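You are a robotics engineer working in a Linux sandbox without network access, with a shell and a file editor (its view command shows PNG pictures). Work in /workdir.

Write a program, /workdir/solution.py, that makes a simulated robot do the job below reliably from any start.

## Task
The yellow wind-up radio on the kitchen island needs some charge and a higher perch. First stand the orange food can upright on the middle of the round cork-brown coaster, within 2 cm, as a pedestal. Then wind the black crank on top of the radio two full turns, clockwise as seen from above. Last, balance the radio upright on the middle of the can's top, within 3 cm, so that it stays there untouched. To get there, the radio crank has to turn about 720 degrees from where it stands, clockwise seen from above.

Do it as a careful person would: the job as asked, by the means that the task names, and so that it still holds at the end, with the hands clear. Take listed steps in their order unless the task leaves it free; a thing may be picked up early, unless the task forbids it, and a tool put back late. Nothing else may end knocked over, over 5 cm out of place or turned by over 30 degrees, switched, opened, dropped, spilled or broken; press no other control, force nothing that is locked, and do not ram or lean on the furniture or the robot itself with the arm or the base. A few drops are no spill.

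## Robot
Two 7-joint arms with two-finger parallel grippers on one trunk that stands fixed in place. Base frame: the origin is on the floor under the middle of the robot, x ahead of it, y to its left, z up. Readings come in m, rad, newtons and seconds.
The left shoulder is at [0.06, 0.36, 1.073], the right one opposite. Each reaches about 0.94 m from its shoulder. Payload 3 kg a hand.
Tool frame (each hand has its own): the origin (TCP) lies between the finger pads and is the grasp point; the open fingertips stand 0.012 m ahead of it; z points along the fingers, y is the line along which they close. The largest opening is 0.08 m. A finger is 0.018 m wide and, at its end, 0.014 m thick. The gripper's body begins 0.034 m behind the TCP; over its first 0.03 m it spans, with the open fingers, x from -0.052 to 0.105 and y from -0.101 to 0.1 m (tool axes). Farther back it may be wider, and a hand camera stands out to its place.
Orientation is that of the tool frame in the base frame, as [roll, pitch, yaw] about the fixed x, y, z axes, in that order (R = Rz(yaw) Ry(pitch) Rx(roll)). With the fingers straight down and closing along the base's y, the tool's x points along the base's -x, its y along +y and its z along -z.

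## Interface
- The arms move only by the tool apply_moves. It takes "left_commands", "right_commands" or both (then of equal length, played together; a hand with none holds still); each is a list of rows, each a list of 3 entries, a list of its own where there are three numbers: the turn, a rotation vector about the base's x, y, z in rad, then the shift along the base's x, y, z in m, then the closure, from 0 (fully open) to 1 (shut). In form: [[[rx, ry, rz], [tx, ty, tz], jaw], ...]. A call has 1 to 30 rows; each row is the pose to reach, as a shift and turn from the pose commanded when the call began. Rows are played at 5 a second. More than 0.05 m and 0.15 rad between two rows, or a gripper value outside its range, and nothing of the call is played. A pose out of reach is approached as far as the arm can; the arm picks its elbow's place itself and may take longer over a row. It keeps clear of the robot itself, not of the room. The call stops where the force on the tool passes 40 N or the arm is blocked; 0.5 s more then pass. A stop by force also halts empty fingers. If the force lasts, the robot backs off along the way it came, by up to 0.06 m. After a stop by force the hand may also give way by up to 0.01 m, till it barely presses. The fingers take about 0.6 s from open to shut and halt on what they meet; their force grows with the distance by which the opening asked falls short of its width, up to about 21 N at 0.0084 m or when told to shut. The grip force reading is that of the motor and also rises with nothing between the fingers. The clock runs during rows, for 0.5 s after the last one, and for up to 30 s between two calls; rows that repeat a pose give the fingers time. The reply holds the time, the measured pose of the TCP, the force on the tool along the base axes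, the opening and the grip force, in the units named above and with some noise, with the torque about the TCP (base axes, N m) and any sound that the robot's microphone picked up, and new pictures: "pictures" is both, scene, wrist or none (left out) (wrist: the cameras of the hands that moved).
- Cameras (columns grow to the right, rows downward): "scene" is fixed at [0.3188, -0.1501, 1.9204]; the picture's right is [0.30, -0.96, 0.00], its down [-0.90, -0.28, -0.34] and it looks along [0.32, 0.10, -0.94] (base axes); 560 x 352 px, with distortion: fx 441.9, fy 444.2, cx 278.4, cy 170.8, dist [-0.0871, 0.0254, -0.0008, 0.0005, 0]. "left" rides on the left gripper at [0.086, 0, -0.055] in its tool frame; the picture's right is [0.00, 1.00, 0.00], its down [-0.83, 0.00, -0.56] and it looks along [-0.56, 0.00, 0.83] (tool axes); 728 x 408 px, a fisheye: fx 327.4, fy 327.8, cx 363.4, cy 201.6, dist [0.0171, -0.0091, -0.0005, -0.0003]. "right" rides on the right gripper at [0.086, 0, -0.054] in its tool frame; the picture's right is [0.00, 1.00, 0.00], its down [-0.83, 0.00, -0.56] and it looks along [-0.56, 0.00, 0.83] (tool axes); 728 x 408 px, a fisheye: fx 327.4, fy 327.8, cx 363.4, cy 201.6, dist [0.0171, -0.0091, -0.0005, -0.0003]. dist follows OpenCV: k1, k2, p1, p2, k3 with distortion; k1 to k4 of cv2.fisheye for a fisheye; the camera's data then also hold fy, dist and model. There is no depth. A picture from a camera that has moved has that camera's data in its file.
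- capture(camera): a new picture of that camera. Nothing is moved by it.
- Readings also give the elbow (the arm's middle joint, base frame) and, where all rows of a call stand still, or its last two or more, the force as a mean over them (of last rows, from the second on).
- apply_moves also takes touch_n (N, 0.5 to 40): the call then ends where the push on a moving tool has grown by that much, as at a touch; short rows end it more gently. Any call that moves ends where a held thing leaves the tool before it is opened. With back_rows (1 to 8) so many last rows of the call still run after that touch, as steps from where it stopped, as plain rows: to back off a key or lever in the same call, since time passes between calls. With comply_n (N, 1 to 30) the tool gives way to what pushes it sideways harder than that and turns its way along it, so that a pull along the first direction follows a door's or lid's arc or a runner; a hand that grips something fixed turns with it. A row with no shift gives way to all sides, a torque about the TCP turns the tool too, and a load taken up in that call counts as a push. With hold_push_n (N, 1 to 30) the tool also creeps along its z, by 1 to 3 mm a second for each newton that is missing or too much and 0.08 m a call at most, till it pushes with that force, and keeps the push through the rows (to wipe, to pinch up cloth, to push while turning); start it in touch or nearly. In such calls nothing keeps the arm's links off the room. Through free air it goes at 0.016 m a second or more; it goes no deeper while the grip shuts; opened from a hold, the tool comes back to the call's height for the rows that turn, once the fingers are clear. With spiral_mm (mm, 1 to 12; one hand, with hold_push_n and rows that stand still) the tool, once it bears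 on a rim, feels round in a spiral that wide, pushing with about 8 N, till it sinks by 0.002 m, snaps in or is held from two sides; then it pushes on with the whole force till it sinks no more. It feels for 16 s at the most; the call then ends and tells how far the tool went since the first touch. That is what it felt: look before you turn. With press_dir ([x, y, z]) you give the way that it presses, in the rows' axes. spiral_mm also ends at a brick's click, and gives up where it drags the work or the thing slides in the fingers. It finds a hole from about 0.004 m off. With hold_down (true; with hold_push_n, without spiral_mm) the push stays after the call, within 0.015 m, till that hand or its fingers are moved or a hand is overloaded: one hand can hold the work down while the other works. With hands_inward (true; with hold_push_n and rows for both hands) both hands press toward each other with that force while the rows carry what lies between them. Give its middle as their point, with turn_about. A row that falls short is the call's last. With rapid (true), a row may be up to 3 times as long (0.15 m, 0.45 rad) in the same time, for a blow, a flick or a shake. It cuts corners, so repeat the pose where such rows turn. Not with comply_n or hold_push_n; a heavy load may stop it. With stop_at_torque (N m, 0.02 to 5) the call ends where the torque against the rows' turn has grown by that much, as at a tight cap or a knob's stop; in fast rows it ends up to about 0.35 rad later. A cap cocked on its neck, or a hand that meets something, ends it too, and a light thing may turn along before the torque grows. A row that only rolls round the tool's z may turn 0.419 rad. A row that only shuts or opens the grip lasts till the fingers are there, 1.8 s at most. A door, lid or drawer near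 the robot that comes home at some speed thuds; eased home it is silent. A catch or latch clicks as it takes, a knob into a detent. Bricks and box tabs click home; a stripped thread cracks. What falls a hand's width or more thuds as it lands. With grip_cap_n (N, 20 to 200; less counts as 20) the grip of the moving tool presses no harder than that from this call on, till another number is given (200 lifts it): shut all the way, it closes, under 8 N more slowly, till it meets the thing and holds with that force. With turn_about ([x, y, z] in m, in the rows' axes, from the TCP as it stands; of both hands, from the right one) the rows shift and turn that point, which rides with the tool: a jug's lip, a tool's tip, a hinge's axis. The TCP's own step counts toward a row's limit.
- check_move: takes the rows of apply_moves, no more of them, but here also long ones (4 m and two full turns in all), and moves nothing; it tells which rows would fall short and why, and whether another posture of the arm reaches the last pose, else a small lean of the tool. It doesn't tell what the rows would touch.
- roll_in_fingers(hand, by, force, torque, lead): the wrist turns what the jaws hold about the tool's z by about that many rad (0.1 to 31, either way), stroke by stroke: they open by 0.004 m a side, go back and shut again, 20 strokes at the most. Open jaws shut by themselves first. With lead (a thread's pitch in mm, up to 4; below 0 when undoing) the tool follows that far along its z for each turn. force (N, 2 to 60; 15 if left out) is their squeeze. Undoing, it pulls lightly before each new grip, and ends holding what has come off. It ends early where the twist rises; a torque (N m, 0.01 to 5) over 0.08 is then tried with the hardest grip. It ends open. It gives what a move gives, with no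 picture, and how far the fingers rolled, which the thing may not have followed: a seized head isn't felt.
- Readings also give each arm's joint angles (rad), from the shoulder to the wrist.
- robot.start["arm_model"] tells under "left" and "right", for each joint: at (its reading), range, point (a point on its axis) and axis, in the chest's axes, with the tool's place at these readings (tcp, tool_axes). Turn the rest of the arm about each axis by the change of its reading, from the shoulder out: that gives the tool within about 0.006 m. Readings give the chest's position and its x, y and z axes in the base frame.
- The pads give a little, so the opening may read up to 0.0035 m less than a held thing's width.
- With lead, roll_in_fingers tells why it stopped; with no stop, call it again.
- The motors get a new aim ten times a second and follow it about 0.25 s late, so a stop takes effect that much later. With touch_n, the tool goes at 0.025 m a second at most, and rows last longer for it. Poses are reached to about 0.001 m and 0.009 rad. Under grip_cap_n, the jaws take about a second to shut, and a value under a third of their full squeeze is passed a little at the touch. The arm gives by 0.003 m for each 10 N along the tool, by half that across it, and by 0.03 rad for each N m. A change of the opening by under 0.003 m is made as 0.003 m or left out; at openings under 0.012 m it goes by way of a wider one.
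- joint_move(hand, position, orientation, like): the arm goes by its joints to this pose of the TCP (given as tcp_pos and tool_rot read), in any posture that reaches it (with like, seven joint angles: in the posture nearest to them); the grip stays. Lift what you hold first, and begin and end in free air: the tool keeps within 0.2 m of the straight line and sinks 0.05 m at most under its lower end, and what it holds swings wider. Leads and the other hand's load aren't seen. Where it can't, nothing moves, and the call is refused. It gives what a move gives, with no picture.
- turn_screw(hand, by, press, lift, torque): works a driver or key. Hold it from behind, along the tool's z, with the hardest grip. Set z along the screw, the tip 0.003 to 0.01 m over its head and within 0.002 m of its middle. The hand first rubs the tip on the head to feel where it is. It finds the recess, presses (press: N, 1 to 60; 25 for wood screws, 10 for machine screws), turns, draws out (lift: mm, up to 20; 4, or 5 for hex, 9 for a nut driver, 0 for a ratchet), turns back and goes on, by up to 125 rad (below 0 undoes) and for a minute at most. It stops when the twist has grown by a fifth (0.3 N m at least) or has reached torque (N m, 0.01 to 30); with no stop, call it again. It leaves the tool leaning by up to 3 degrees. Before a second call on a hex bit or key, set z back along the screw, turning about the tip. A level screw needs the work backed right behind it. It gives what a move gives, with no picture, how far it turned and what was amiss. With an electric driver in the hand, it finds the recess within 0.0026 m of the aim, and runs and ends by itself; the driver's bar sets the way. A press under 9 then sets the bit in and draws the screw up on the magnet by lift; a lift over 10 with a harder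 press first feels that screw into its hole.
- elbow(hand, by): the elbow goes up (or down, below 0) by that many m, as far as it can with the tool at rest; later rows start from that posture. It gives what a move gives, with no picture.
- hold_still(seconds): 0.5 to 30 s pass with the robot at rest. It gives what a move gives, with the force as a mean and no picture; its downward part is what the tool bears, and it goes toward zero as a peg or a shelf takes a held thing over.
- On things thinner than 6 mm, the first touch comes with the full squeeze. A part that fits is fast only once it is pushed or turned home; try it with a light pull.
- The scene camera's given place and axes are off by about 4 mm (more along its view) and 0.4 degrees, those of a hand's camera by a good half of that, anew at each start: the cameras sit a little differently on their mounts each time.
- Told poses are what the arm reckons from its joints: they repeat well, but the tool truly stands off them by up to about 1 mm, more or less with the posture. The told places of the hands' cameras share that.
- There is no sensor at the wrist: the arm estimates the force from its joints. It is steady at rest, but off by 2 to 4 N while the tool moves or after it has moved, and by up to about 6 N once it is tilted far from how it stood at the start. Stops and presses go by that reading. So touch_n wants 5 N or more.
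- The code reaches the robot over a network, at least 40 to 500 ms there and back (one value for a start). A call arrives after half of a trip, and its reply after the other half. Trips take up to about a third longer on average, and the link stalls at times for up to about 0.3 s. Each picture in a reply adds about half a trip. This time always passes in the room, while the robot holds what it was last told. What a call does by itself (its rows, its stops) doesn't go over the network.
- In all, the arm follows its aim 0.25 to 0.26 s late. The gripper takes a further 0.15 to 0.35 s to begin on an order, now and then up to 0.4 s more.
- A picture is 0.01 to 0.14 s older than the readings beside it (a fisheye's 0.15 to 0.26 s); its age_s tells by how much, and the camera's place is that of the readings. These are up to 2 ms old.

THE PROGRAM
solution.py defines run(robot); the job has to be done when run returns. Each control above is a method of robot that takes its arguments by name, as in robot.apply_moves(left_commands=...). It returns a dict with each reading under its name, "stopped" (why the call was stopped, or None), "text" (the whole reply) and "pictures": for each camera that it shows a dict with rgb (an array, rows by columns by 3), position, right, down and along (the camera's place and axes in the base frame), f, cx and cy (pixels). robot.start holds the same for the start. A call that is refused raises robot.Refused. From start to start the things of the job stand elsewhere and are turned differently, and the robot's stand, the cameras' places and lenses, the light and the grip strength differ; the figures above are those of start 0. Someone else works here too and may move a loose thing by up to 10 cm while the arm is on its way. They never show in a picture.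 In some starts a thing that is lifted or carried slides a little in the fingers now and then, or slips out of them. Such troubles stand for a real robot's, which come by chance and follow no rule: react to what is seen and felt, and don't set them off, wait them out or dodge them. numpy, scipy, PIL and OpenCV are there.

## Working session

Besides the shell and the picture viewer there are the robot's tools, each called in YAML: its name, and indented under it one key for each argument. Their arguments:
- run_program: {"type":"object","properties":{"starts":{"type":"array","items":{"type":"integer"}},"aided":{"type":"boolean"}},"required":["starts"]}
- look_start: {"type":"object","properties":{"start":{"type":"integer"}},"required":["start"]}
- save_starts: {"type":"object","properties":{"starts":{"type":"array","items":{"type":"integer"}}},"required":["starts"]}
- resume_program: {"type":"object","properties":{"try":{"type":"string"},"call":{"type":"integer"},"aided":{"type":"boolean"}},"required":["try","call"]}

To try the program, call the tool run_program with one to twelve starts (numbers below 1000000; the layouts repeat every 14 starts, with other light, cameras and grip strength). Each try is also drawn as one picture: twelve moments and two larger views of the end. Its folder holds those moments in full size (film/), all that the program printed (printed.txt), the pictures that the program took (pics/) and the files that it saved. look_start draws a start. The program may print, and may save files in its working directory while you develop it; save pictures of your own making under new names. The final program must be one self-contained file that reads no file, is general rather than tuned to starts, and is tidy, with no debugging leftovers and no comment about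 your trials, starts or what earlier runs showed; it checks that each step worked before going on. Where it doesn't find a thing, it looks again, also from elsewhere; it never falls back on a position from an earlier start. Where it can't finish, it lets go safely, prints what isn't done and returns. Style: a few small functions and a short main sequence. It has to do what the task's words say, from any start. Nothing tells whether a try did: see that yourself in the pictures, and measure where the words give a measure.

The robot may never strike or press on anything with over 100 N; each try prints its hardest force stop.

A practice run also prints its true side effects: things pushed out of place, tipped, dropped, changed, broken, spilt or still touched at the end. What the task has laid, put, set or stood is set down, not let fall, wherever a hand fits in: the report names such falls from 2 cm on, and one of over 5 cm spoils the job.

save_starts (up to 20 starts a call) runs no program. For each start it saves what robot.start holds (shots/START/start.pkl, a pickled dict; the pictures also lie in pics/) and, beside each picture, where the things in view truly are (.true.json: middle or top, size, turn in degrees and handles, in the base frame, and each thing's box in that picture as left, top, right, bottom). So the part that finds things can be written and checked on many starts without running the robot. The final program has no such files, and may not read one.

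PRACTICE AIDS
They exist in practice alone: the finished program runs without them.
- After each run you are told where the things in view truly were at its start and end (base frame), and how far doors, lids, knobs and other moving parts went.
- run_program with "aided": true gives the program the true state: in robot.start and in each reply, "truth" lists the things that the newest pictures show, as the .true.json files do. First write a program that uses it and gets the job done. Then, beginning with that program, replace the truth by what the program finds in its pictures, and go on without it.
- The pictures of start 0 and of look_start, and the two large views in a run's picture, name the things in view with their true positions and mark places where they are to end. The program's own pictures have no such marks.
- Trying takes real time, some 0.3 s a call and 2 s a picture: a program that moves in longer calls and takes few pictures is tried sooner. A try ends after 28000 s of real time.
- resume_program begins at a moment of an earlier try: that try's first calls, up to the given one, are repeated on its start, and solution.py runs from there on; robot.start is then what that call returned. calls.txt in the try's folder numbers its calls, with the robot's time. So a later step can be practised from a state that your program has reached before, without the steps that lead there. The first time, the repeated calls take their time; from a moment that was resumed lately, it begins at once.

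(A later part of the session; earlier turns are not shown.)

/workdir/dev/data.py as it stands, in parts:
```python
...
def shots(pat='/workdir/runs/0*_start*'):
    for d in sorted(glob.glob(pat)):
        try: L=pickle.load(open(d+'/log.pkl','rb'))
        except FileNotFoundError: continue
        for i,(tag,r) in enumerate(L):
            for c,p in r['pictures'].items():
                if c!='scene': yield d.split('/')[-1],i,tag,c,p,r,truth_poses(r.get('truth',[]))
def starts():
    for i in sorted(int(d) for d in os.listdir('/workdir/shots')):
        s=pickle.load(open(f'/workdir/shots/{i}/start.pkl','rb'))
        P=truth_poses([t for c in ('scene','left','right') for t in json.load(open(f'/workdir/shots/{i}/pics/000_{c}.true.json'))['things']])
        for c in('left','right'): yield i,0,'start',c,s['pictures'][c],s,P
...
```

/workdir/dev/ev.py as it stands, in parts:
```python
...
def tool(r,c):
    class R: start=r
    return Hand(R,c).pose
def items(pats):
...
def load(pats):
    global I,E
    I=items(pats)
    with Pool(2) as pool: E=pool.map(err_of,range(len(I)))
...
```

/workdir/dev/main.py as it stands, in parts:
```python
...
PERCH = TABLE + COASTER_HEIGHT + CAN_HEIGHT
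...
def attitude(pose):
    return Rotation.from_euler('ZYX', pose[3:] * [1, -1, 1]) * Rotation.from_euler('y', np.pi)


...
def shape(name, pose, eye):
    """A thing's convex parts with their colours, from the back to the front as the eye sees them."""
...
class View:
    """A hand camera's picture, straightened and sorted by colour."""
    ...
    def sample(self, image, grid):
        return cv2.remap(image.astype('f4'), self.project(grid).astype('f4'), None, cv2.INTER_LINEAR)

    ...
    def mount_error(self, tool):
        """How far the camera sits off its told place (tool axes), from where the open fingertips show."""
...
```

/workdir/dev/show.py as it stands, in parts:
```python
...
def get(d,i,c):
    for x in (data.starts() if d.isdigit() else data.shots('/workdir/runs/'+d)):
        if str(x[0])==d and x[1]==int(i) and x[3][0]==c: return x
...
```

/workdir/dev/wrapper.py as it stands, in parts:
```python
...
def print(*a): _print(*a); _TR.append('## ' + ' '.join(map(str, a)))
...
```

run_program:
  starts: [1,2,4,5,6,7]
  aided: true

```text
start 1: the program ran to its end; ended at 198 s after 86 calls; force stops 0; side effects: none; picture: runs/015_start1/film.png
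truly, at the start (base frame, m): peaches can middle [0.722, 0.134, 0.965], turned 32.0 degrees; coaster middle [0.567, 0.069, 0.913], turned 54.0 degrees; radio crank middle [0.771, -0.216, 1.021], turned to -0.0 degrees (shut 0.0, open 360.0); crank weather radio middle [0.771, -0.182, 0.958], turned -90.0 degrees; radio band dial middle [0.727, -0.224, 0.94], turned to 0.0 degrees (shut 0.0, open 120.0); radio switch middle [0.727, -0.176, 0.943], turned to -0.0 degrees (shut 0.0, open 30.0)
truly, at the end (base frame, m): peaches can middle [0.568, 0.069, 0.971], turned 21.0 degrees; coaster middle [0.567, 0.069, 0.913], turned 54.0 degrees; radio crank middle [0.57, 0.037, 1.137], turned to 720.8 degrees (shut 0.0, open 360.0); crank weather radio middle [0.57, 0.071, 1.074], turned -90.0 degrees; radio switch middle [0.527, 0.077, 1.058], turned to -0.0 degrees (shut 0.0, open 30.0)
truly, parts that move: radio crank turns from 0 (shut) to 360 (open) degrees: -0 at the start, -0.2 to 720.8 on the way, 720.8 at the end; radio band dial turns from 0 (shut) to 120 (open) degrees: 0 at the start, 0 to 0 on the way, 0 at the end; radio switch turns from 0 (shut) to 30 (open) degrees: -0 at the start, -0 to -0 on the way, -0 at the end; island right drawer slides from 0 (shut) to 390 (open) mm: 0 at the start, 0 to 0 on the way, 0 at the end; island middle top drawer slides from 0 (shut) to 390 (open) mm: 0 at the start, 0 to 0 on the way, 0 at the end
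Done: the wound radio stands on the can on the coaster

start 2: the program ran to its end; ended at 200 s after 84 calls; force stops 0; side effects: none; picture: runs/015_start2/film.png
truly, at the start (base frame, m): peaches can middle [0.615, -0.154, 0.965], turned -7.0 degrees; coaster middle [0.608, 0.022, 0.913], turned 152.0 degrees; radio crank middle [0.764, -0.267, 1.021], turned to -0.0 degrees (shut 0.0, open 360.0); crank weather radio middle [0.764, -0.233, 0.958], turned -90.0 degrees; radio band dial middle [0.72, -0.275, 0.94], turned to 0.0 degrees (shut 0.0, open 120.0); radio switch middle [0.72, -0.227, 0.943], turned to -0.0 degrees (shut 0.0, open 30.0); cereal bowl middle [0.88, 0.05, 0.941], turned 180.0 degrees; white paper bag middle [0.94, 0.24, 0.999]
truly, at the end (base frame, m): peaches can middle [0.609, 0.02, 0.971], turned 7.0 degrees; coaster middle [0.608, 0.022, 0.913], turned 152.0 degrees; radio crank middle [0.609, -0.011, 1.137], turned to 721.0 degrees (shut 0.0, open 360.0); crank weather radio middle [0.61, 0.023, 1.074], turned -90.0 degrees
truly, parts that move: radio crank turns from 0 (shut) to 360 (open) degrees: -0 at the start, -0.1 to 721 on the way, 721 at the end; radio band dial turns from 0 (shut) to 120 (open) degrees: 0 at the start, 0 to 0 on the way, 0 at the end; radio switch turns from 0 (shut) to 30 (open) degrees: -0 at the start, -0 to -0 on the way, -0 at the end; island right drawer slides from 0 (shut) to 390 (open) mm: 0 at the start, 0 to 0 on the way, 0 at the end; coin bank lid turns from 0 (shut) to 90 (open) degrees: -0 at the start, -0 to -0 on the way, -0 at the end
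Done: the wound radio stands on the can on the coaster

start 4: the program ran to its end; ended at 1459 s after 557 calls; force stops 0; side effects: none; picture: runs/015_start4/film.png
truly, at the start (base frame, m): peaches can middle [0.686, 0.024, 0.965], turned 92.0 degrees; coaster middle [0.753, 0.252, 0.913], turned 73.0 degrees; radio crank middle [0.805, -0.158, 1.021], turned to -0.0 degrees (shut 0.0, open 360.0); crank weather radio middle [0.805, -0.124, 0.958], turned -90.0 degrees
truly, at the end (base frame, m): peaches can middle [0.754, 0.252, 0.971], turned 112.0 degrees; coaster middle [0.753, 0.252, 0.913], turned 73.0 degrees; radio crank middle [0.666, -0.102, 1.021], turned to 724.2 degrees (shut 0.0, open 360.0); crank weather radio middle [0.669, -0.068, 0.958], turned -90.0 degrees
truly, parts that move: radio crank turns from 0 (shut) to 360 (open) degrees: -0 at the start, -0.4 to 724.2 on the way, 724.2 at the end; radio switch turns from 0 (shut) to 30 (open) degrees: -0 at the start, -0 to -0 on the way, -0 at the end; radio band dial turns from 0 (shut) to 120 (open) degrees: 0 at the start, 0 to 0 on the way, 0 at the end; island right drawer slides from 0 (shut) to 390 (open) mm: 0 at the start, 0 to 0 on the way, 0 at the end; island middle top drawer slides from 0 (shut) to 390 (open) mm: 0 at the start, 0 to 0 on the way, 0 at the end; kitchen scale tare button slides from 0 (shut) to 2 (open) mm: -0 at the start, -0 to -0 on the way, -0 at the end; coin bank lid turns from 0 (shut) to 90 (open) degrees: -0 at the start, -0 to -0 on the way, -0 at the end
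Trying again: the can is no longer under the radio
Trying again: the can is no longer under the radio
Trying again: the can is no longer under the radio
Trying again: the can is no longer under the radio
Trying again: the can is no longer under the radio
Trying again: the can is no longer under the radio
Trying again: the can is no longer under the radio
Trying again: the can is no longer under the radio
Trying again: the can is no longer under the radio
Trying again: the can is no longer under the radio
Trying again: the can is no longer under the radio
Trying again: the can is no longer under the radio
Trying again: the can is no longer under the radio
Trying again: the can is no longer under the radio
Trying again: the can is no longer under the radio
Trying again: the can is no longer under the radio
Trying again: the can is no longer under the radio
Trying again: the can is no longer under the radio
Trying again: the can is no longer under the radio
Trying again: the can is no longer under the radio
Trying again: the can is no longer under the radio
Trying again: the can is no longer under the radio
Trying again: the can is no longer under the radio
Trying again: the can is no longer under the radio
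Trying again: the can is no longer under the radio
Trying again: the can is no longer under the radio
Trying again: the can is no longer under the radio
Not done: putting the radio on the can

start 5: the program ran to its end; ended at 281 s after 185 calls; force stops 0; side effects: none; picture: runs/015_start5/film.png
truly, at the start (base frame, m): peaches can middle [0.697, 0.159, 0.965], turned -89.0 degrees; coaster middle [0.575, 0.196, 0.913], turned 65.0 degrees; radio crank middle [0.887, -0.156, 1.021], turned to -0.0 degrees (shut 0.0, open 360.0); crank weather radio middle [0.887, -0.122, 0.958], turned -90.0 degrees; radio band dial middle [0.843, -0.164, 0.94], turned to 0.0 degrees (shut 0.0, open 120.0); radio switch middle [0.843, -0.116, 0.943], turned to -0.0 degrees (shut 0.0, open 30.0); cereal bowl middle [0.88, 0.15, 0.941], turned 180.0 degrees; white paper bag middle [0.94, 0.34, 0.999]
truly, at the end (base frame, m): peaches can middle [0.697, 0.16, 0.965], turned -89.0 degrees; coaster middle [0.575, 0.196, 0.913], turned 65.0 degrees; radio crank middle [0.887, -0.156, 1.021], turned to -0.0 degrees (shut 0.0, open 360.0); crank weather radio middle [0.887, -0.122, 0.958], turned -90.0 degrees
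truly, parts that move: radio crank turns from 0 (shut) to 360 (open) degrees: -0 at the start, -0 to -0 on the way, -0 at the end; radio band dial turns from 0 (shut) to 120 (open) degrees: 0 at the start, 0 to 0 on the way, 0 at the end; radio switch turns from 0 (shut) to 30 (open) degrees: -0 at the start, -0 to -0 on the way, -0 at the end; island right drawer slides from 0 (shut) to 390 (open) mm: 0 at the start, 0 to 0 on the way, 0 at the end; island middle top drawer slides from 0 (shut) to 390 (open) mm: 0 at the start, 0 to 0 on the way, 0 at the end
Trying again: the fingers did not get around the can
Trying again: the fingers did not get around the can
Trying again: the fingers did not get around the can
Trying again: the fingers did not get around the can
Trying again: the fingers did not get around the can
Trying again: the fingers did not get around the can
Trying again: the fingers did not get around the can
Trying again: the fingers did not get around the can
Trying again: the fingers did not get around the can
Trying again: the fingers did not get around the can
Trying again: the fingers did not get around the can
Trying again: the fingers did not get around the can
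Trying again: the fingers did not get around the can
Trying again: the fingers did not get around the can
Trying again: the fingers did not get around the can
Trying again: the fingers did not get around the can
Trying again: the fingers did not get around the can
Trying again: the fingers did not get around the can
Trying again: the fingers did not get around the can
Trying again: the fingers did not get around the can
Trying again: the fingers did not get around the can
Trying again: the fingers did not get around the can
Trying again: the fingers did not get around the can
Trying again: the fingers did not get around the can
Trying again: the fingers did not get around the can
Trying again: the fingers did not get around the can
Trying again: the fingers did not get around the can
Trying again: the fingers did not get around the can
Trying again: the fingers did not get around the can
Trying again: the fingers did not get around the can
Not done: standing the can on the coaster, winding the crank, putting the radio on the can

start 6: the program ran to its end; ended at 246 s after 99 calls; force stops 0; side effects: none; picture: runs/015_start6/film.png
truly, at the start (base frame, m): peaches can middle [0.605, 0.049, 0.965], turned -21.0 degrees; coaster middle [0.579, 0.275, 0.913], turned -1.0 degrees; radio crank middle [0.868, -0.121, 1.021], turned to -0.0 degrees (shut 0.0, open 360.0); crank weather radio middle [0.868, -0.087, 0.958], turned -90.0 degrees; radio band dial middle [0.824, -0.129, 0.94], turned to 0.0 degrees (shut 0.0, open 120.0); radio switch middle [0.824, -0.081, 0.943], turned to -0.0 degrees (shut 0.0, open 30.0)
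truly, at the end (base frame, m): peaches can middle [0.578, 0.276, 0.971], turned 0.0 degrees; coaster middle [0.579, 0.275, 0.913], turned -1.0 degrees; radio crank middle [0.578, 0.241, 1.137], turned to 716.4 degrees (shut 0.0, open 360.0); crank weather radio middle [0.576, 0.275, 1.074], turned -91.0 degrees; radio switch middle [0.532, 0.281, 1.058], turned to -0.0 degrees (shut 0.0, open 30.0); radio band dial middle [0.531, 0.233, 1.056], turned to 0.0 degrees (shut 0.0, open 120.0)
truly, parts that move: radio crank turns from 0 (shut) to 360 (open) degrees: -0 at the start, -1 to 717.1 on the way, 716.4 at the end; radio band dial turns from 0 (shut) to 120 (open) degrees: 0 at the start, 0 to 0 on the way, 0 at the end; radio switch turns from 0 (shut) to 30 (open) degrees: -0 at the start, -0 to -0 on the way, -0 at the end; island right drawer slides from 0 (shut) to 390 (open) mm: 0 at the start, 0 to 0 on the way, 0 at the end; island middle top drawer slides from 0 (shut) to 390 (open) mm: 0 at the start, 0 to 0 on the way, 0 at the end; kitchen scale tare button slides from 0 (shut) to 2 (open) mm: -0 at the start, -0 to -0 on the way, -0 at the end
Done: the wound radio stands on the can on the coaster

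start 7: the program ran to its end; ended at 226 s after 100 calls; force stops 0; side effects: none; picture: runs/015_start7/film.png
truly, at the start (base frame, m): peaches can middle [0.581, -0.049, 0.965], turned 133.0 degrees; coaster middle [0.616, 0.173, 0.913], turned 142.0 degrees; radio crank middle [0.755, -0.152, 1.021], turned to -0.0 degrees (shut 0.0, open 360.0); crank weather radio middle [0.755, -0.118, 0.958], turned -90.0 degrees; radio band dial middle [0.711, -0.16, 0.94], turned to 0.0 degrees (shut 0.0, open 120.0); radio switch middle [0.711, -0.112, 0.943], turned to -0.0 degrees (shut 0.0, open 30.0)
truly, at the end (base frame, m): peaches can middle [0.617, 0.172, 0.971], turned 154.0 degrees; coaster middle [0.616, 0.173, 0.913], turned 142.0 degrees; radio crank middle [0.616, 0.138, 1.137], turned to 721.9 degrees (shut 0.0, open 360.0); crank weather radio middle [0.617, 0.172, 1.074], turned -90.0 degrees; radio switch middle [0.574, 0.178, 1.059], turned to -0.0 degrees (shut 0.0, open 30.0); radio band dial middle [0.573, 0.13, 1.056], turned to 0.0 degrees (shut 0.0, open 120.0)
truly, parts that move: radio crank turns from 0 (shut) to 360 (open) degrees: -0 at the start, -0.6 to 721.9 on the way, 721.9 at the end; radio band dial turns from 0 (shut) to 120 (open) degrees: 0 at the start, 0 to 0 on the way, 0 at the end; radio switch turns from 0 (shut) to 30 (open) degrees: -0 at the start, -0 to -0 on the way, -0 at the end; island right drawer slides from 0 (shut) to 390 (open) mm: 0 at the start, 0 to 0 on the way, 0 at the end; island middle top drawer slides from 0 (shut) to 390 (open) mm: 0 at the start, 0 to 0 on the way, 0 at the end; kitchen scale tare button slides from 0 (shut) to 2 (open) mm: -0 at the start, -0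 to -0 on the way, -0 at the end
Trying again: the can is no longer between the fingers
Done: the wound radio stands on the can on the coaster
```

```bash
cd /workdir; python dev/tr.py 015_start4 | head -48; head -22 runs/015_start5/trace.txt | cut -c1-210;  python dev/tr.py '015_start[67]'
```

```text
===== 015_start4
3r p0 find [0.805 -0.126 0.910 -90 0 -0] ca 0.54[11 5] co 0.88[14 -1] ra 0.59[6 -1 -2 0 3]
6l p1 SC/inspect [0.686 0.024 0.910 0 0 0] ca 0.87[-2 1] co 0.95[-1 0]
9l p2 SC/take [0.686 0.024 0.910 0 0 0] ca 0.88[2 -1]
12l p3 SC/lift [0.686 0.025 0.945 0 0 0] ca 0.90[-2 0 z5]
15l p4 SC [0.754 0.252 0.945 0 0 0] co 0.92[-1 -0]
21l p5 SC/inspect [0.754 0.252 0.916 0 0 0] ca 0.91[1 1] co 0.92[-0 0]
24r p6 DR/inspect [0.805 -0.126 0.910 -90 0 -0] ra 0.66[4 0 -0 0 1]
27r p7 DR/take [0.805 -0.126 0.910 -90 0 -0] ra 0.67[3 1 -0 0 1]
35r p8 WC/inspect [0.686 -0.072 0.910 -78 0 11] ra 0.67[-3 -1 -0 0 0]
38r p9 WC/take [0.686 -0.072 0.910 -78 0 11] ra 0.61[-1 -1 -1 0 -1]
46r p10 WC/inspect [0.683 -0.072 0.910 -83 0 255] ra 0.73[-3 0 -0 0 0]
49r p11 WC/take [0.683 -0.072 0.910 -83 0 255] ra 0.53[-3 -1 -0 0 0]
57r p12 WC/inspect [0.678 -0.069 0.910 -86 0 501] ra 0.67[-3 -1 -0 0 0]
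60r p13 WC/take [0.678 -0.069 0.910 -86 0 501] ra 0.62[-1 -2 -0 0 0]
68r p14 WC/inspect [0.672 -0.070 0.910 -88 0 723] ra 0.66[-3 -0 -0 0 -1]
72l p15 PR/inspect [0.672 -0.070 0.910 -88 0 723] ca 0.91[0 -0] co 0.91[-0 0]
74l p16 PR/inspect [0.672 -0.070 0.910 -88 0 723] ra 0.83[1 2 0 0 -0]
77l p17 PR/take [0.672 -0.070 0.910 -88 0 723] ra 0.78[-2 -0 0 0 -0]
80l p18 PR/lift [0.673 -0.070 1.054 -88 0 723] ra 0.79[-0 2 0 -0 -0]
82r p19 PR [0.754 0.251 1.053 -90 0 723] ca 0.56[22 19]
## Trying again: the can is no longer under the radio
90l p20 PR/inspect [0.672 -0.070 0.910 -88 0 723] ca 0.91[0 0] co 0.90[-0 0]
92l p21 PR/inspect [0.672 -0.070 0.910 -88 0 723] ra 0.83[0 2 0 0 0]
95l p22 PR/take [0.672 -0.070 0.910 -88 0 723] ra 0.79[-1 0 0 0 0]
98l p23 PR/lift [0.672 -0.070 1.053 -88 0 723] ra 0.78[0 2 0 -0 0]
100r p24 PR [0.755 0.251 1.054 -90 0 723] ca 0.56[21 22]
## Trying again: the can is no longer under the radio
108l p25 PR/inspect [0.672 -0.070 0.910 -88 0 724] ca 0.91[0 -0] co 0.87[-0 -0]
110l p26 PR/inspect [0.672 -0.070 0.910 -88 0 724] ra 0.83[-0 2 -0 0 0]
113l p27 PR/take [0.672 -0.070 0.910 -88 0 724] ra 0.78[-2 -0 -0 0 0]
116l p28 PR/lift [0.672 -0.069 1.054 -88 0 724] ra 0.79[-0 1 -0 -0 0]
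118r p29 PR [0.754 0.250 1.054 -90 0 724] ca 0.55[21 21]
## Trying again: the can is no longer under the radio
126l p30 PR/inspect [0.672 -0.070 0.910 -88 0 724] ca 0.90[1 0] co 0.86[-0 0]
128l p31 PR/inspect [0.672 -0.070 0.910 -88 0 724] ra 0.83[-0 2 -0 0 -0]
131l p32 PR/take [0.672 -0.070 0.910 -88 0 724] ra 0.78[-1 0 -0 0 0]
134l p33 PR/lift [0.672 -0.070 1.054 -88 0 724] ra 0.78[0 2 -0 0 0]
136r p34 PR [0.755 0.252 1.053 -90 0 724] ca 0.56[20 23]
## Trying again: the can is no longer under the radio
144l p35 PR/inspect [0.671 -0.070 0.910 -88 0 724] ca 0.91[0 0] co 0.91[-0 0]
146l p36 PR/inspect [0.671 -0.070 0.910 -88 0 724] ra 0.83[-0 0 0 0 1]
149l p37 PR/take [0.671 -0.070 0.910 -88 0 724] ra 0.78[-2 -1 0 0 1]
152l p38 PR/lift [0.670 -0.070 1.054 -88 0 724] ra 0.79[1 0 0 1 1]
154r p39 PR [0.754 0.252 1.053 -90 0 724] ca 0.55[23 22]
## Trying again: the can is no longer under the radio
162l p40 PR/inspect [0.670 -0.070 0.910 -89 0 724] ca 0.91[1 1] co 0.89[-0 0]
164l p41 PR/inspect [0.670 -0.070 0.910 -89 0 724] ra 0.82[0 1 1 0 0]
1 2.8 r park [ 0.441 -0.409  1.3  ] F[0.3 0.8 0.2] w0.08
2 5.7 l park [0.44 0.41 1.3 ] F[ 0.8 -1.1 -0.3] w0.08
3 6.4 r find/look [ 0.44  -0.409  1.3  ] F[ 1.5  0.8 -0.5] w0.08 pic0 ca[0.697 0.159 0.910 0 0 0] co[0.575 0.196 0.910 0 0 0] ra[0.887 -0.124 0.910 -90 0 -0]
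      fit can 0.72 [0.701 0.158 0.913 0 0 0] err[3.8 -1.5 3.0 0.0 0.0 0.0]
      fit coaster 0.84 [0.576 0.190 0.910 0 0 0] err[1.5 -6.3 0.0 0.0 0.0 0.0]
      fit radio 0.60 [0.889 -0.130 0.910 89 0 185] err[2.0 -6.2 0.0 -1.1 0.0 5.3]
4 7.7 r stand_can/inspect/use/park [ 0.44 -0.41  1.3 ] F[ 1.4  0.7 -0.6] w0.08
5 10.9 l stand_can/inspect [0.682 0.164 1.124] F[0.8 0.1 0.6] w0.08
6 11.9 l stand_can/inspect/find/look [0.682 0.164 1.123] F[ 2.1 -0.2  0.2] w0.08 pic1 ca[0.697 0.159 0.910 0 0 0] co[0.575 0.196 0.910 0 0 0] ra[0.887 -0.124 0.910 -90 0 -0]
      fit can 0.52 [0.695 0.155 0.913 0 0 0] err[-2.2 -3.8 3.0 0.0 0.0 0.0]
      fit can 0.52 [0.695 0.155 0.913 0 0 0] err[-2.2 -3.8 3.0 0.0 0.0 0.0]
      fit coaster 0.99 [0.573 0.192 0.910 0 0 0] err[-1.7 -4.2 0.0 0.0 0.0 0.0]
      fit coaster 0.99 [0.573 0.192 0.910 0 0 0] err[-1.7 -4.2 0.0 0.0 0.0 0.0]
7 13.1 l stand_can/take/go [0.695 0.155 1.076] F[-0.1  0.2 -0.4] w0.08
8 16.1 l stand_can/take [0.695 0.156 1.032] F[-0.7  0.4  0.7] w0.08 STOP stopped in row 12 (left hand): the force on the tool changed by as muc
## Trying again: the fingers did not get around the can
9 17.1 l let_go/release [0.695 0.156 1.032] F[-0.9  0.4  0.3] w0.08
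10 18.9 l let_go/release [0.695 0.156 1.112] F[ 0.2  0.1 -0.8] w0.08
11 19.8 l stand_can/inspect [0.676 0.161 1.123] F[ 0.2  1.3 -0.6] w0.08
12 20.6 l stand_can/inspect/find/look [0.676 0.161 1.123] F[ 0.2  1.2 -1. ] w0.08 pic2 ca[0.697 0.159 0.910 0 0 0] co[0.575 0.196 0.910 0 0 0] ra[0.887 -0.124 0.910 -90 0 -0]
      fit can 0.51 [0.695 0.156 0.913 0 0 0] err[-2.1 -3.5 3.0 0.0 0.0 0.0]
      fit can 0.51 [0.695 0.155 0.913 0 0 0] err[-2.1 -3.7 3.0 0.0 0.0 0.0]
===== 015_start6
3r p0 find [0.868 -0.089 0.910 -90 0 -0] ca 0.46[-3 -6] co 0.79[-3 -6] ra 0.56[-4 -8 -2 0 6]
6l p1 SC/inspect [0.605 0.049 0.910 0 0 0] ca 0.65[-4 1] co 0.97[-4 0]
9l p2 SC/take [0.605 0.049 0.910 0 0 0] ca 0.70[0 -5]
12l p3 SC/lift [0.604 0.048 0.944 0 0 0] ca 0.69[-3 2 z7]
15l p4 SC [0.577 0.276 0.944 0 0 0] co 0.94[-3 -1]
21l p5 SC/inspect [0.577 0.276 0.916 0 0 0] ca 0.62[-0 -2] co 0.94[-3 -1]
24r p6 DR/inspect [0.868 -0.089 0.910 -90 0 -0] ra 0.64[-2 -2 -0 0 -4]
27r p7 DR/take [0.868 -0.089 0.910 -90 0 -0] ra 0.51[-4 -2 -0 0 -4]
35r p8 WC/inspect [0.692 -0.069 0.910 -80 0 9] ra 0.69[2 -0 -0 0 2]
38r p9 WC/take [0.692 -0.069 0.910 -80 0 9] ra 0.55[2 1 -0 0 2]
46r p10 WC/inspect [0.696 -0.072 0.910 -85 0 251] ra 0.73[3 0 -0 0 1]
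49r p11 WC/take [0.696 -0.072 0.910 -85 0 251] ra 0.50[2 0 -0 0 1]
57r p12 WC/inspect [0.702 -0.072 0.910 -92 0 493] ra 0.69[2 1 1 0 0]
60r p13 WC/take [0.702 -0.072 0.910 -92 0 493] ra 0.59[3 1 1 0 -1]
68r p14 WC/inspect [0.708 -0.071 0.910 -97 0 717] ra 0.70[2 1 1 0 1]
71r p15 DR/inspect [0.708 -0.071 0.910 -97 0 717] ra 0.70[-1 -3 2 0 -0]
74r p16 DR/take [0.708 -0.071 0.910 -97 0 717] ra 0.69[-1 -1 2 0 -0]
82l p17 PR/inspect [0.680 -0.069 0.910 -95 0 716] ca 0.66[-1 -2] co 0.95[-2 -1]
84l p18 PR/inspect [0.680 -0.069 0.910 -95 0 716] ra 0.81[-0 2 -0 0 1]
87l p19 PR/take [0.680 -0.069 0.910 -95 0 716] ra 0.79[-1 1 -0 0 1]
90l p20 PR/lift [0.679 -0.069 1.053 -95 0 716] ra 0.76[1 2 -0 0 1]
92r p21 PR [0.576 0.272 1.053 -91 0 716] ca 0.51[3 10]
98l p22 PR [0.576 0.273 1.026 -91 0 716] ra 0.61[-2 -1 0 0 -2]
## Done: the wound radio stands on the can on the coaster
===== 015_start7
3r p0 find [0.755 -0.120 0.910 -90 0 -0] ca 0.65[1 -2] co 0.75[0 -12] ra 0.64[-0 -5 -1 0 0]
6l p1 SC/inspect [0.581 -0.049 0.910 0 0 0] ca 0.87[-0 1] co 0.96[-4 -3]
9l p2 SC/take [0.625 -0.098 0.910 0 0 0] ca 0.89[2 1]
## Trying again: the can is no longer between the fingers
13l p3 SC/inspect [0.625 -0.098 0.910 0 0 0] ca 0.80[0 2] co 0.95[-4 -3]
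15l p4 SC/inspect [0.625 -0.098 0.910 0 0 0] ca 0.87[-0 1] co 0.97[-2 -3]
18l p5 SC/take [0.625 -0.098 0.910 0 0 0] ca 0.89[1 0]
21l p6 SC/lift [0.625 -0.098 0.945 0 0 0] ca 0.88[-0 1 z4]
24l p7 SC [0.614 0.168 0.945 0 0 0] co 0.93[0 0]
26l p8 SC [0.616 0.172 0.945 0 0 0] co 0.93[0 0]
32l p9 SC/inspect [0.617 0.172 0.916 0 0 0] ca 0.89[1 -2] co 0.91[1 -0]
35r p10 DR/inspect [0.755 -0.120 0.910 -90 0 -0] ra 0.69[0 -1 0 0 -2]
38r p11 DR/take [0.755 -0.120 0.910 -90 0 -0] ra 0.72[1 0 0 0 0]
46r p12 WC/inspect [0.691 -0.070 0.910 -80 0 12] ra 0.68[-1 0 1 0 -0]
49r p13 WC/take [0.691 -0.070 0.910 -80 0 12] ra 0.61[-0 0 1 0 -0]
57r p14 WC/inspect [0.691 -0.072 0.910 -83 0 255] ra 0.74[-0 0 1 0 0]
60r p15 WC/take [0.691 -0.072 0.910 -83 0 255] ra 0.52[-0 0 0 0 -0]
68r p16 WC/inspect [0.692 -0.071 0.910 -85 0 501] ra 0.67[-0 -0 1 0 1]
71r p17 WC/take [0.692 -0.071 0.910 -85 0 501] ra 0.63[-0 -0 1 0 1]
79r p18 WC/inspect [0.691 -0.071 0.910 -86 0 722] ra 0.69[-1 -0 -0 0 -1]
83l p19 PR/inspect [0.691 -0.071 0.910 -86 0 722] ca 0.89[1 -1] co 0.92[0 -1]
85l p20 PR/inspect [0.691 -0.071 0.910 -86 0 722] ra 0.82[-1 1 -0 0 -1]
88l p21 PR/take [0.691 -0.071 0.910 -86 0 722] ra 0.81[-0 -0 -0 0 -1]
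91l p22 PR/lift [0.689 -0.071 1.054 -86 0 722] ra 0.78[1 1 -0 1 -1]
93r p23 PR [0.617 0.170 1.054 -90 0 722] ca 0.71[3 7]
99l p24 PR [0.617 0.170 1.026 -90 0 722] ra 0.62[-0 -4 2 0 -1]
## Done: the wound radio stands on the can on the coasterException ignored on flushing sys.stdout:
BrokenPipeError: [Errno 32] Broken pipe
```

```bash
cd /workdir/dev; cat > me.py <<'EOF'
import ev,sys; from main import *; import data
np.set_printoptions(precision=1,suppress=True,linewidth=170)
G={}
for pat in sys.argv[1].split(','):
  for d,i,tag,c,p,r,P in data.shots('/workdir/runs/'+pat):
    t=ev.tool(r,c)
    if r[c+'_grip_width']>0.079 and t[2]>PERCH+0.04 and np.cos(t[3])>-.4 and len(G.get((d,c),[]))<7: G.setdefault((d,c),[]).append(f'{i}:%.1f,%.1f'%tuple(View(p).mount_error(t)[:2]*1e3))
for k,v in G.items(): print(k,' '.join(v))
EOF
python me.py '010_start5,015*'; python show.py can 015_start5:1:l 015_start6:1:l 015_start4:19:r
```

```text
('010_start5', 'right') 0:-1.4,-2.0 7:-1.4,-2.3 12:-1.4,-2.8 13:-1.7,-2.2 16:-1.8,-2.2
('010_start5', 'left') 0:-3.4,1.9 1:-2.8,1.6 6:-3.5,1.6 18:-3.6,1.7 24:-3.4,1.4 25:-3.4,0.3
('015_start1', 'right') 0:1.0,0.2 6:1.0,0.1 15:1.1,0.2 16:0.7,0.1 20:1.0,0.2
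('015_start1', 'left') 1:-3.6,0.1 5:-3.5,0.0 19:-3.1,0.4
('015_start2', 'right') 0:0.7,-3.8 1:0.6,-3.7 5:0.8,-3.6 6:0.7,-3.9 15:0.4,-3.5 16:0.3,-3.9 20:1.0,-3.9
('015_start2', 'left') 19:-0.3,2.7
('015_start4', 'right') 0:-0.1,-3.7 6:-0.3,-3.7 19:0.1,-3.7 24:0.1,-3.8 29:0.1,-3.7 34:0.1,-3.7 39:0.1,-3.6
('015_start4', 'left') 1:-0.8,-0.6 5:-1.1,-0.8 15:-1.0,-0.7 16:-0.7,-0.2 20:-0.8,-0.5 21:-1.0,-0.4 25:-0.7,-0.5
('015_start5', 'right') 0:-1.3,-2.3
('015_start5', 'left') 1:-3.2,5.0 2:-3.1,5.0 3:-3.5,5.0 4:-3.1,5.0 5:-3.5,5.0 6:-3.2,5.0 7:-3.5,5.0
('015_start6', 'right') 0:-3.2,-3.0 6:-2.9,-2.9 15:-2.9,-2.9 21:-2.9,-3.2
('015_start6', 'left') 1:0.7,2.3 5:0.6,2.2 17:0.7,1.8 18:0.8,1.7 22:0.7,1.9
('015_start7', 'right') 0:0.7,-1.3 10:0.7,-1.9 23:0.8,-1.7
('015_start7', 'left') 1:-0.3,2.3 3:-0.3,2.2 4:-0.4,2.6 9:-0.4,2.6 19:-0.1,2.6 20:-0.3,2.5 24:-0.0,2.6
```

View /workdir/dev/v.png

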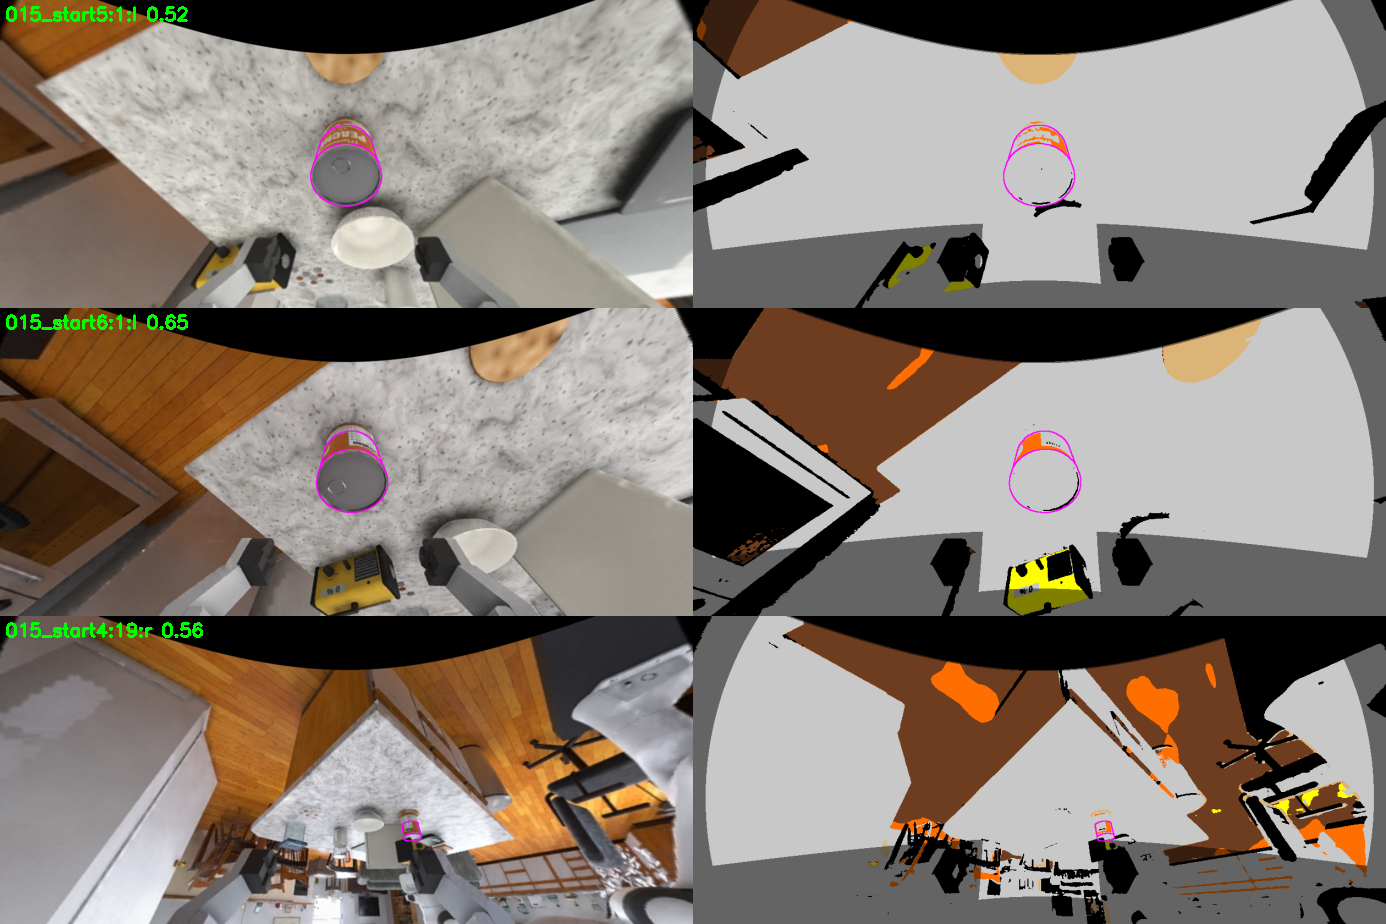

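```bash
cd /workdir/dev; cat > me.py <<'EOF'
import ev,sys; from main import *; import data, itertools, pickle
from multiprocessing import Pool
np.set_printoptions(precision=1,suppress=True,linewidth=170)
def patch(self, tool):
    along, across = np.arange(-0.02, 0.018, 0.0002), np.linspace(-0.07, 0.07, 701)
    grid = np.stack(np.meshgrid(along, across, 0.012), -1)[:, :, 0]
    return self.sample(self.shade, tool[:3] + grid @ attitude(tool).as_matrix().T)
def f(x):
    d,i,tag,c,p,r,P=x; t=ev.tool(r,c)
    if r[c+'_grip_width']>0.079 and t[2]>PERCH+0.04: return (int(str(d).split('start')[-1]),c[0]),d,i,tag,patch(View(p),t).astype('f2')
I=[x for x in data.starts()]+[x for pat in sys.argv[1].split(',') for x in data.shots('/workdir/runs/'+pat) if x[1]<(26 if x[0][-1]!='5' else 3) or x[0][:3]=='010']
with Pool(2) as pool: R=[x for x in pool.map(f,I) if x]
pickle.dump(R,open('/tmp/me.pkl','wb')); print(len(R))
EOF
python me.py '010*,014*,015*'; cat > me2.py <<'EOF'
from main import *; import pickle
np.set_printoptions(precision=1,suppress=True,linewidth=170)
R=pickle.load(open('/tmp/me.pkl','rb'))
along, across = np.arange(-0.02, 0.018, 0.0002), np.linspace(-0.07, 0.07, 701)
def me(p):
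    shade=np.clip(p.astype('f4'),.3,.5)
    mirrored = cv2.matchTemplate(shade[:270], shade[::-1][50:220].copy(), cv2.TM_CCOEFF_NORMED)
    tips = cv2.GaussianBlur(shade[(abs(across) > 0.045) & (abs(across) < 0.052)], (9, 9), 0).mean(0)
    return np.array([0.7 * (along[np.diff(tips).argmax()] - 0.008)*1e3, 0.1 * (mirrored.argmax() - 50), 100*mirrored.max()])
E=np.array([me(x[4]) for x in R]); K=[x[0] for x in R]; D=[]
for j,k in enumerate(K):
    S=E[[i for i,q in enumerate(K) if q==k and E[i,2]>85]]
    if len(S)>=3: D.append(np.r_[E[j,:2]-np.median(S[:,:2],0),E[j,2]])
D=np.array(D)
for lo,hi in ((0,50),(50,60),(60,70),(70,80),(80,85),(85,90),(90,95),(95,101)):
    S=D[(D[:,2]>=lo)&(D[:,2]<hi)]
    if len(S): print(lo,hi,len(S),S[:,:2].std(0),np.abs(S[:,:2]).max(0))
for tag in ('start','find/look','stand_can/inspect/find/look'):
    print(tag,np.percentile([e[2] for e,x in zip(E,R) if x[3]==tag],[0,10,25,50,75]))
idx=np.random.RandomState(0).permutation([j for j,x in enumerate(R) if x[3] in('start',)])[:14].tolist()+[j for j,x in enumerate(R) if x[1]=='015_start5']
ims=[]
for j in idx:
    im=(np.clip(R[j][4].astype('f4'),0,1)*255).astype('u1').T[::2,::2].copy(); cv2.putText(im,'%.0f'%E[j,2],(160,80),0,.6,0,2); ims.append(im)
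while len(ims)%3: ims.append(ims[0]*0)
cv2.imwrite('v.png',np.vstack([np.hstack(ims[j:j+3]) for j in range(0,len(ims),3)]))
EOF
python me2.py
```

```text
296
0 50 25 [4.4 3.1] [15.3  7. ]
50 60 1 [0. 0.] [0.1 0. ]
60 70 12 [0.7 0.2] [2.  0.5]
70 80 20 [0.2 0.3] [0.6 0.8]
80 85 20 [0.2 0.2] [0.4 0.4]
85 90 15 [0.2 0.2] [0.3 0.4]
90 95 23 [0.2 0.2] [0.4 0.3]
95 101 21 [0.1 0.1] [0.4 0.2]
start [49.4 63.4 75.3 83.3 91.7]
find/look [18.1 19.5 22.8 27.1 34.8]
stand_can/inspect/find/look [63.5 71.4 73.6 81.4 86.1]
```

View /workdir/dev/v.png

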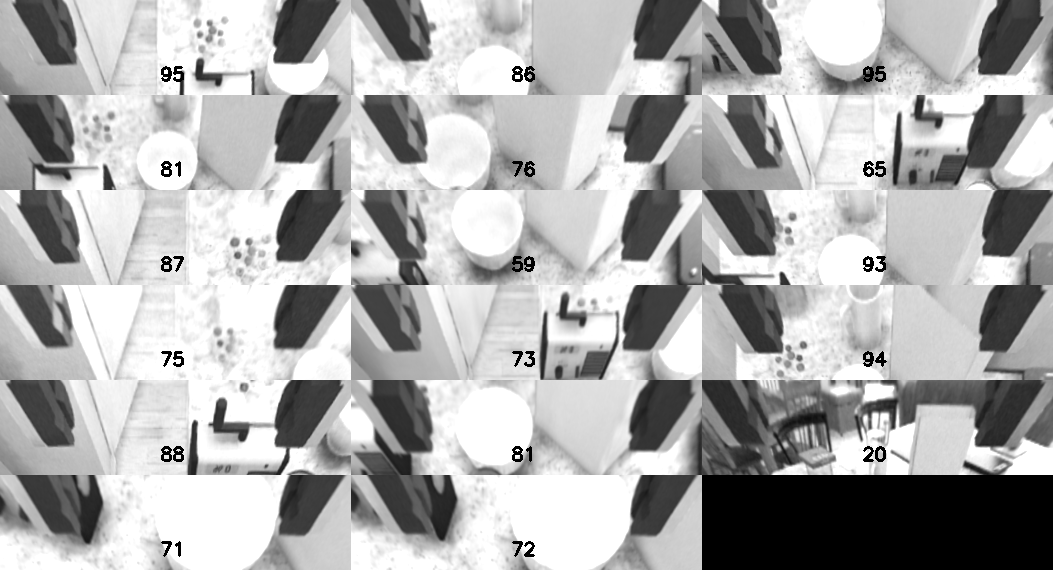

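```bash
cd /workdir/dev; cat > me3.py <<'EOF'
from main import *; import pickle
exec(open('me2.py').read().split('for lo,hi')[0])
good=[j for j in range(len(R)) if E[j,2]>88]
acc=[]
for j in good:
    p=R[j][4].astype('f4'); M=np.float32([[1,0,-E[j,0]/.7/0.2],[0,1,-E[j,1]/0.2]]); acc.append(cv2.warpAffine(p,M,p.shape[::-1],borderMode=cv2.BORDER_REPLICATE))
m=np.mean(acc,0); print(len(acc))
for a in range(0,150,15):
    row=np.clip(m[:,a],.3,.45); g=row[4:]-row[:-4]
    print('%.3f'%along[a],'%.4f %.4f'%(across[2+np.argmin(g[:200])],across[502+np.argmax(g[500:])]))
S=np.array([[p[:,30][np.abs(across+0.060).argmin()-0], p[:,30][np.abs(across+0.0665).argmin()],p[:,30][np.abs(across-0.0665).argmin()]] for p in acc]); print(np.percentile(S,[0,10,50,90,100],axis=0)*100)
cv2.imwrite('v.png',cv2.resize((m.T*255).clip(0,255).astype('u1'),None,fx=1.6,fy=1.6))
EOF
python me3.py
```

```text
88
-0.020 -0.0598 0.0624
-0.017 -0.0598 0.0626
-0.014 -0.0642 0.0638
-0.011 -0.0622 0.0620
-0.008 -0.0604 0.0602
-0.005 -0.0584 0.0584
-0.002 -0.0564 0.0564
0.001 -0.0546 0.0546
0.004 -0.0526 0.0526
0.007 -0.0506 0.0508
[[ 18.7  18.7  19.3]
 [ 20.1  48.1  28.6]
 [ 23.5  73.3  73.2]
 [ 44.9  80.6  82. ]
 [ 99.7 113.7 116. ]]
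```

View /workdir/dev/v.png

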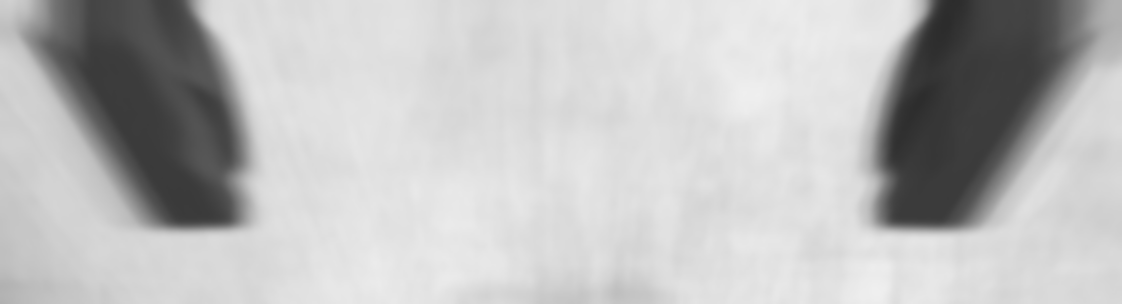

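```bash
cd /workdir/dev; cat > me4.py <<'EOF'
from main import *; import pickle
exec(open('me2.py').read().split('for lo,hi')[0])
def new(p,lo=.3,hi=.45,w=10):
    p=p.astype('f4')
    shifts=np.arange(-0.009,0.009,0.0001)
    def edge(start,end,way):
        g=np.linspace(start,end,30)+shifts[:,None,None]*way
        m=np.stack([(g[...,0]+.02)/.0002,(g[...,1]+.07)/.0002],-1).astype('f4')
        s=np.clip(cv2.remap(p,m,None,1,borderMode=cv2.BORDER_REPLICATE),lo,hi).mean(1)
        return shifts[np.argmax(s[w:]-s[:-w])+w//2]
    fl=[edge([-0.006,0.059*s],[0.004,0.0526*s],np.array([0,s])) for s in (1,-1)]
    y=(fl[0]-fl[1])/2
    tips=[edge([0.008,y+0.044*s],[0.008,y+0.049*s],np.array([1,0])) for s in (1,-1)]
    return np.array([0.7*min(tips),y,0.7*np.mean(tips),np.mean(fl)])*1e3
for kw in ({},dict(hi=.4),dict(hi=.5),dict(lo=.25,hi=.4),dict(w=20),dict(w=16,hi=.4)):
    N=np.array([new(x[4],**kw) for x in R]); D=[];J=[]
    for j,k in enumerate(K):
        S=[i for i,q in enumerate(K) if q==k]
        if len(S)>=4: D.append(N[j]-np.median(N[S],0)); J.append(j)
    D=np.abs(D); ok=E[:,2]>85
    print(kw,len(D),'p90',np.percentile(D,90,0),'n>1',(D>1).sum(0),'vs old',(N[ok,:2]-E[ok,:2]).mean(0),(N[ok,:2]-E[ok,:2]).std(0),np.abs(N[ok,:2]-E[ok,:2]).max(0))
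N=np.array([new(x[4]) for x in R])
for j in range(len(R)):
    S=[i for i,q in enumerate(K) if q==K[j]]
    if len(S)>=3 and abs(N[j,1]-np.median(N[S,1]))>.7 or R[j][1]=='015_start5': print(R[j][:4],N[j],np.median(N[S],0),E[j])
EOF
python me4.py
```

```text
{} 191 p90 [0.4 0.3 2.  0.2] n>1 [ 6  0 24  0] vs old [-0.2  0.1] [0.1 0.1] [0.6 0.5]
{'hi': 0.4} 191 p90 [0.4 0.3 1.1 0.3] n>1 [ 5  9 21  9] vs old [-0.2  0.1] [0.1 0.2] [0.7 0.5]
{'hi': 0.5} 191 p90 [0.4 0.3 2.1 0.3] n>1 [ 6  0 25  0] vs old [-0.1  0.1] [0.1 0.1] [0.6 0.5]
{'lo': 0.25, 'hi': 0.4} 191 p90 [0.4 0.4 1.3 0.3] n>1 [ 7 12 26 12] vs old [-0.3  0.1] [0.1 0.1] [0.7 0.5]
{'w': 20} 191 p90 [0.5 0.4 1.7 0.8] n>1 [ 5  4 28  8] vs old [-0.5  0.1] [0.2 0.2] [1.  0.7]
{'w': 16, 'hi': 0.4} 191 p90 [0.4 0.4 1.7 0.6] n>1 [ 5 10 25 10] vs old [-0.4  0.1] [0.1 0.2] [0.9 0.6]
((5, 'r'), '015_start5', 0, 'find/look') [-1.3 -2.2 -1.2  1.6] [-1.6 -2.1 -1.5  1.2] [-1.3 -2.3 20.2]
((5, 'l'), '015_start5', 1, 'stand_can/inspect/find/look') [-3.3  1.7 -3.2 -2.6] [-3.7  1.7 -3.5 -2.5] [-3.2  5.  71.3]
((5, 'l'), '015_start5', 2, 'stand_can/inspect/find/look') [-3.4  1.9 -3.3 -2.4] [-3.7  1.7 -3.5 -2.5] [-3.1  5.  72.4]
```

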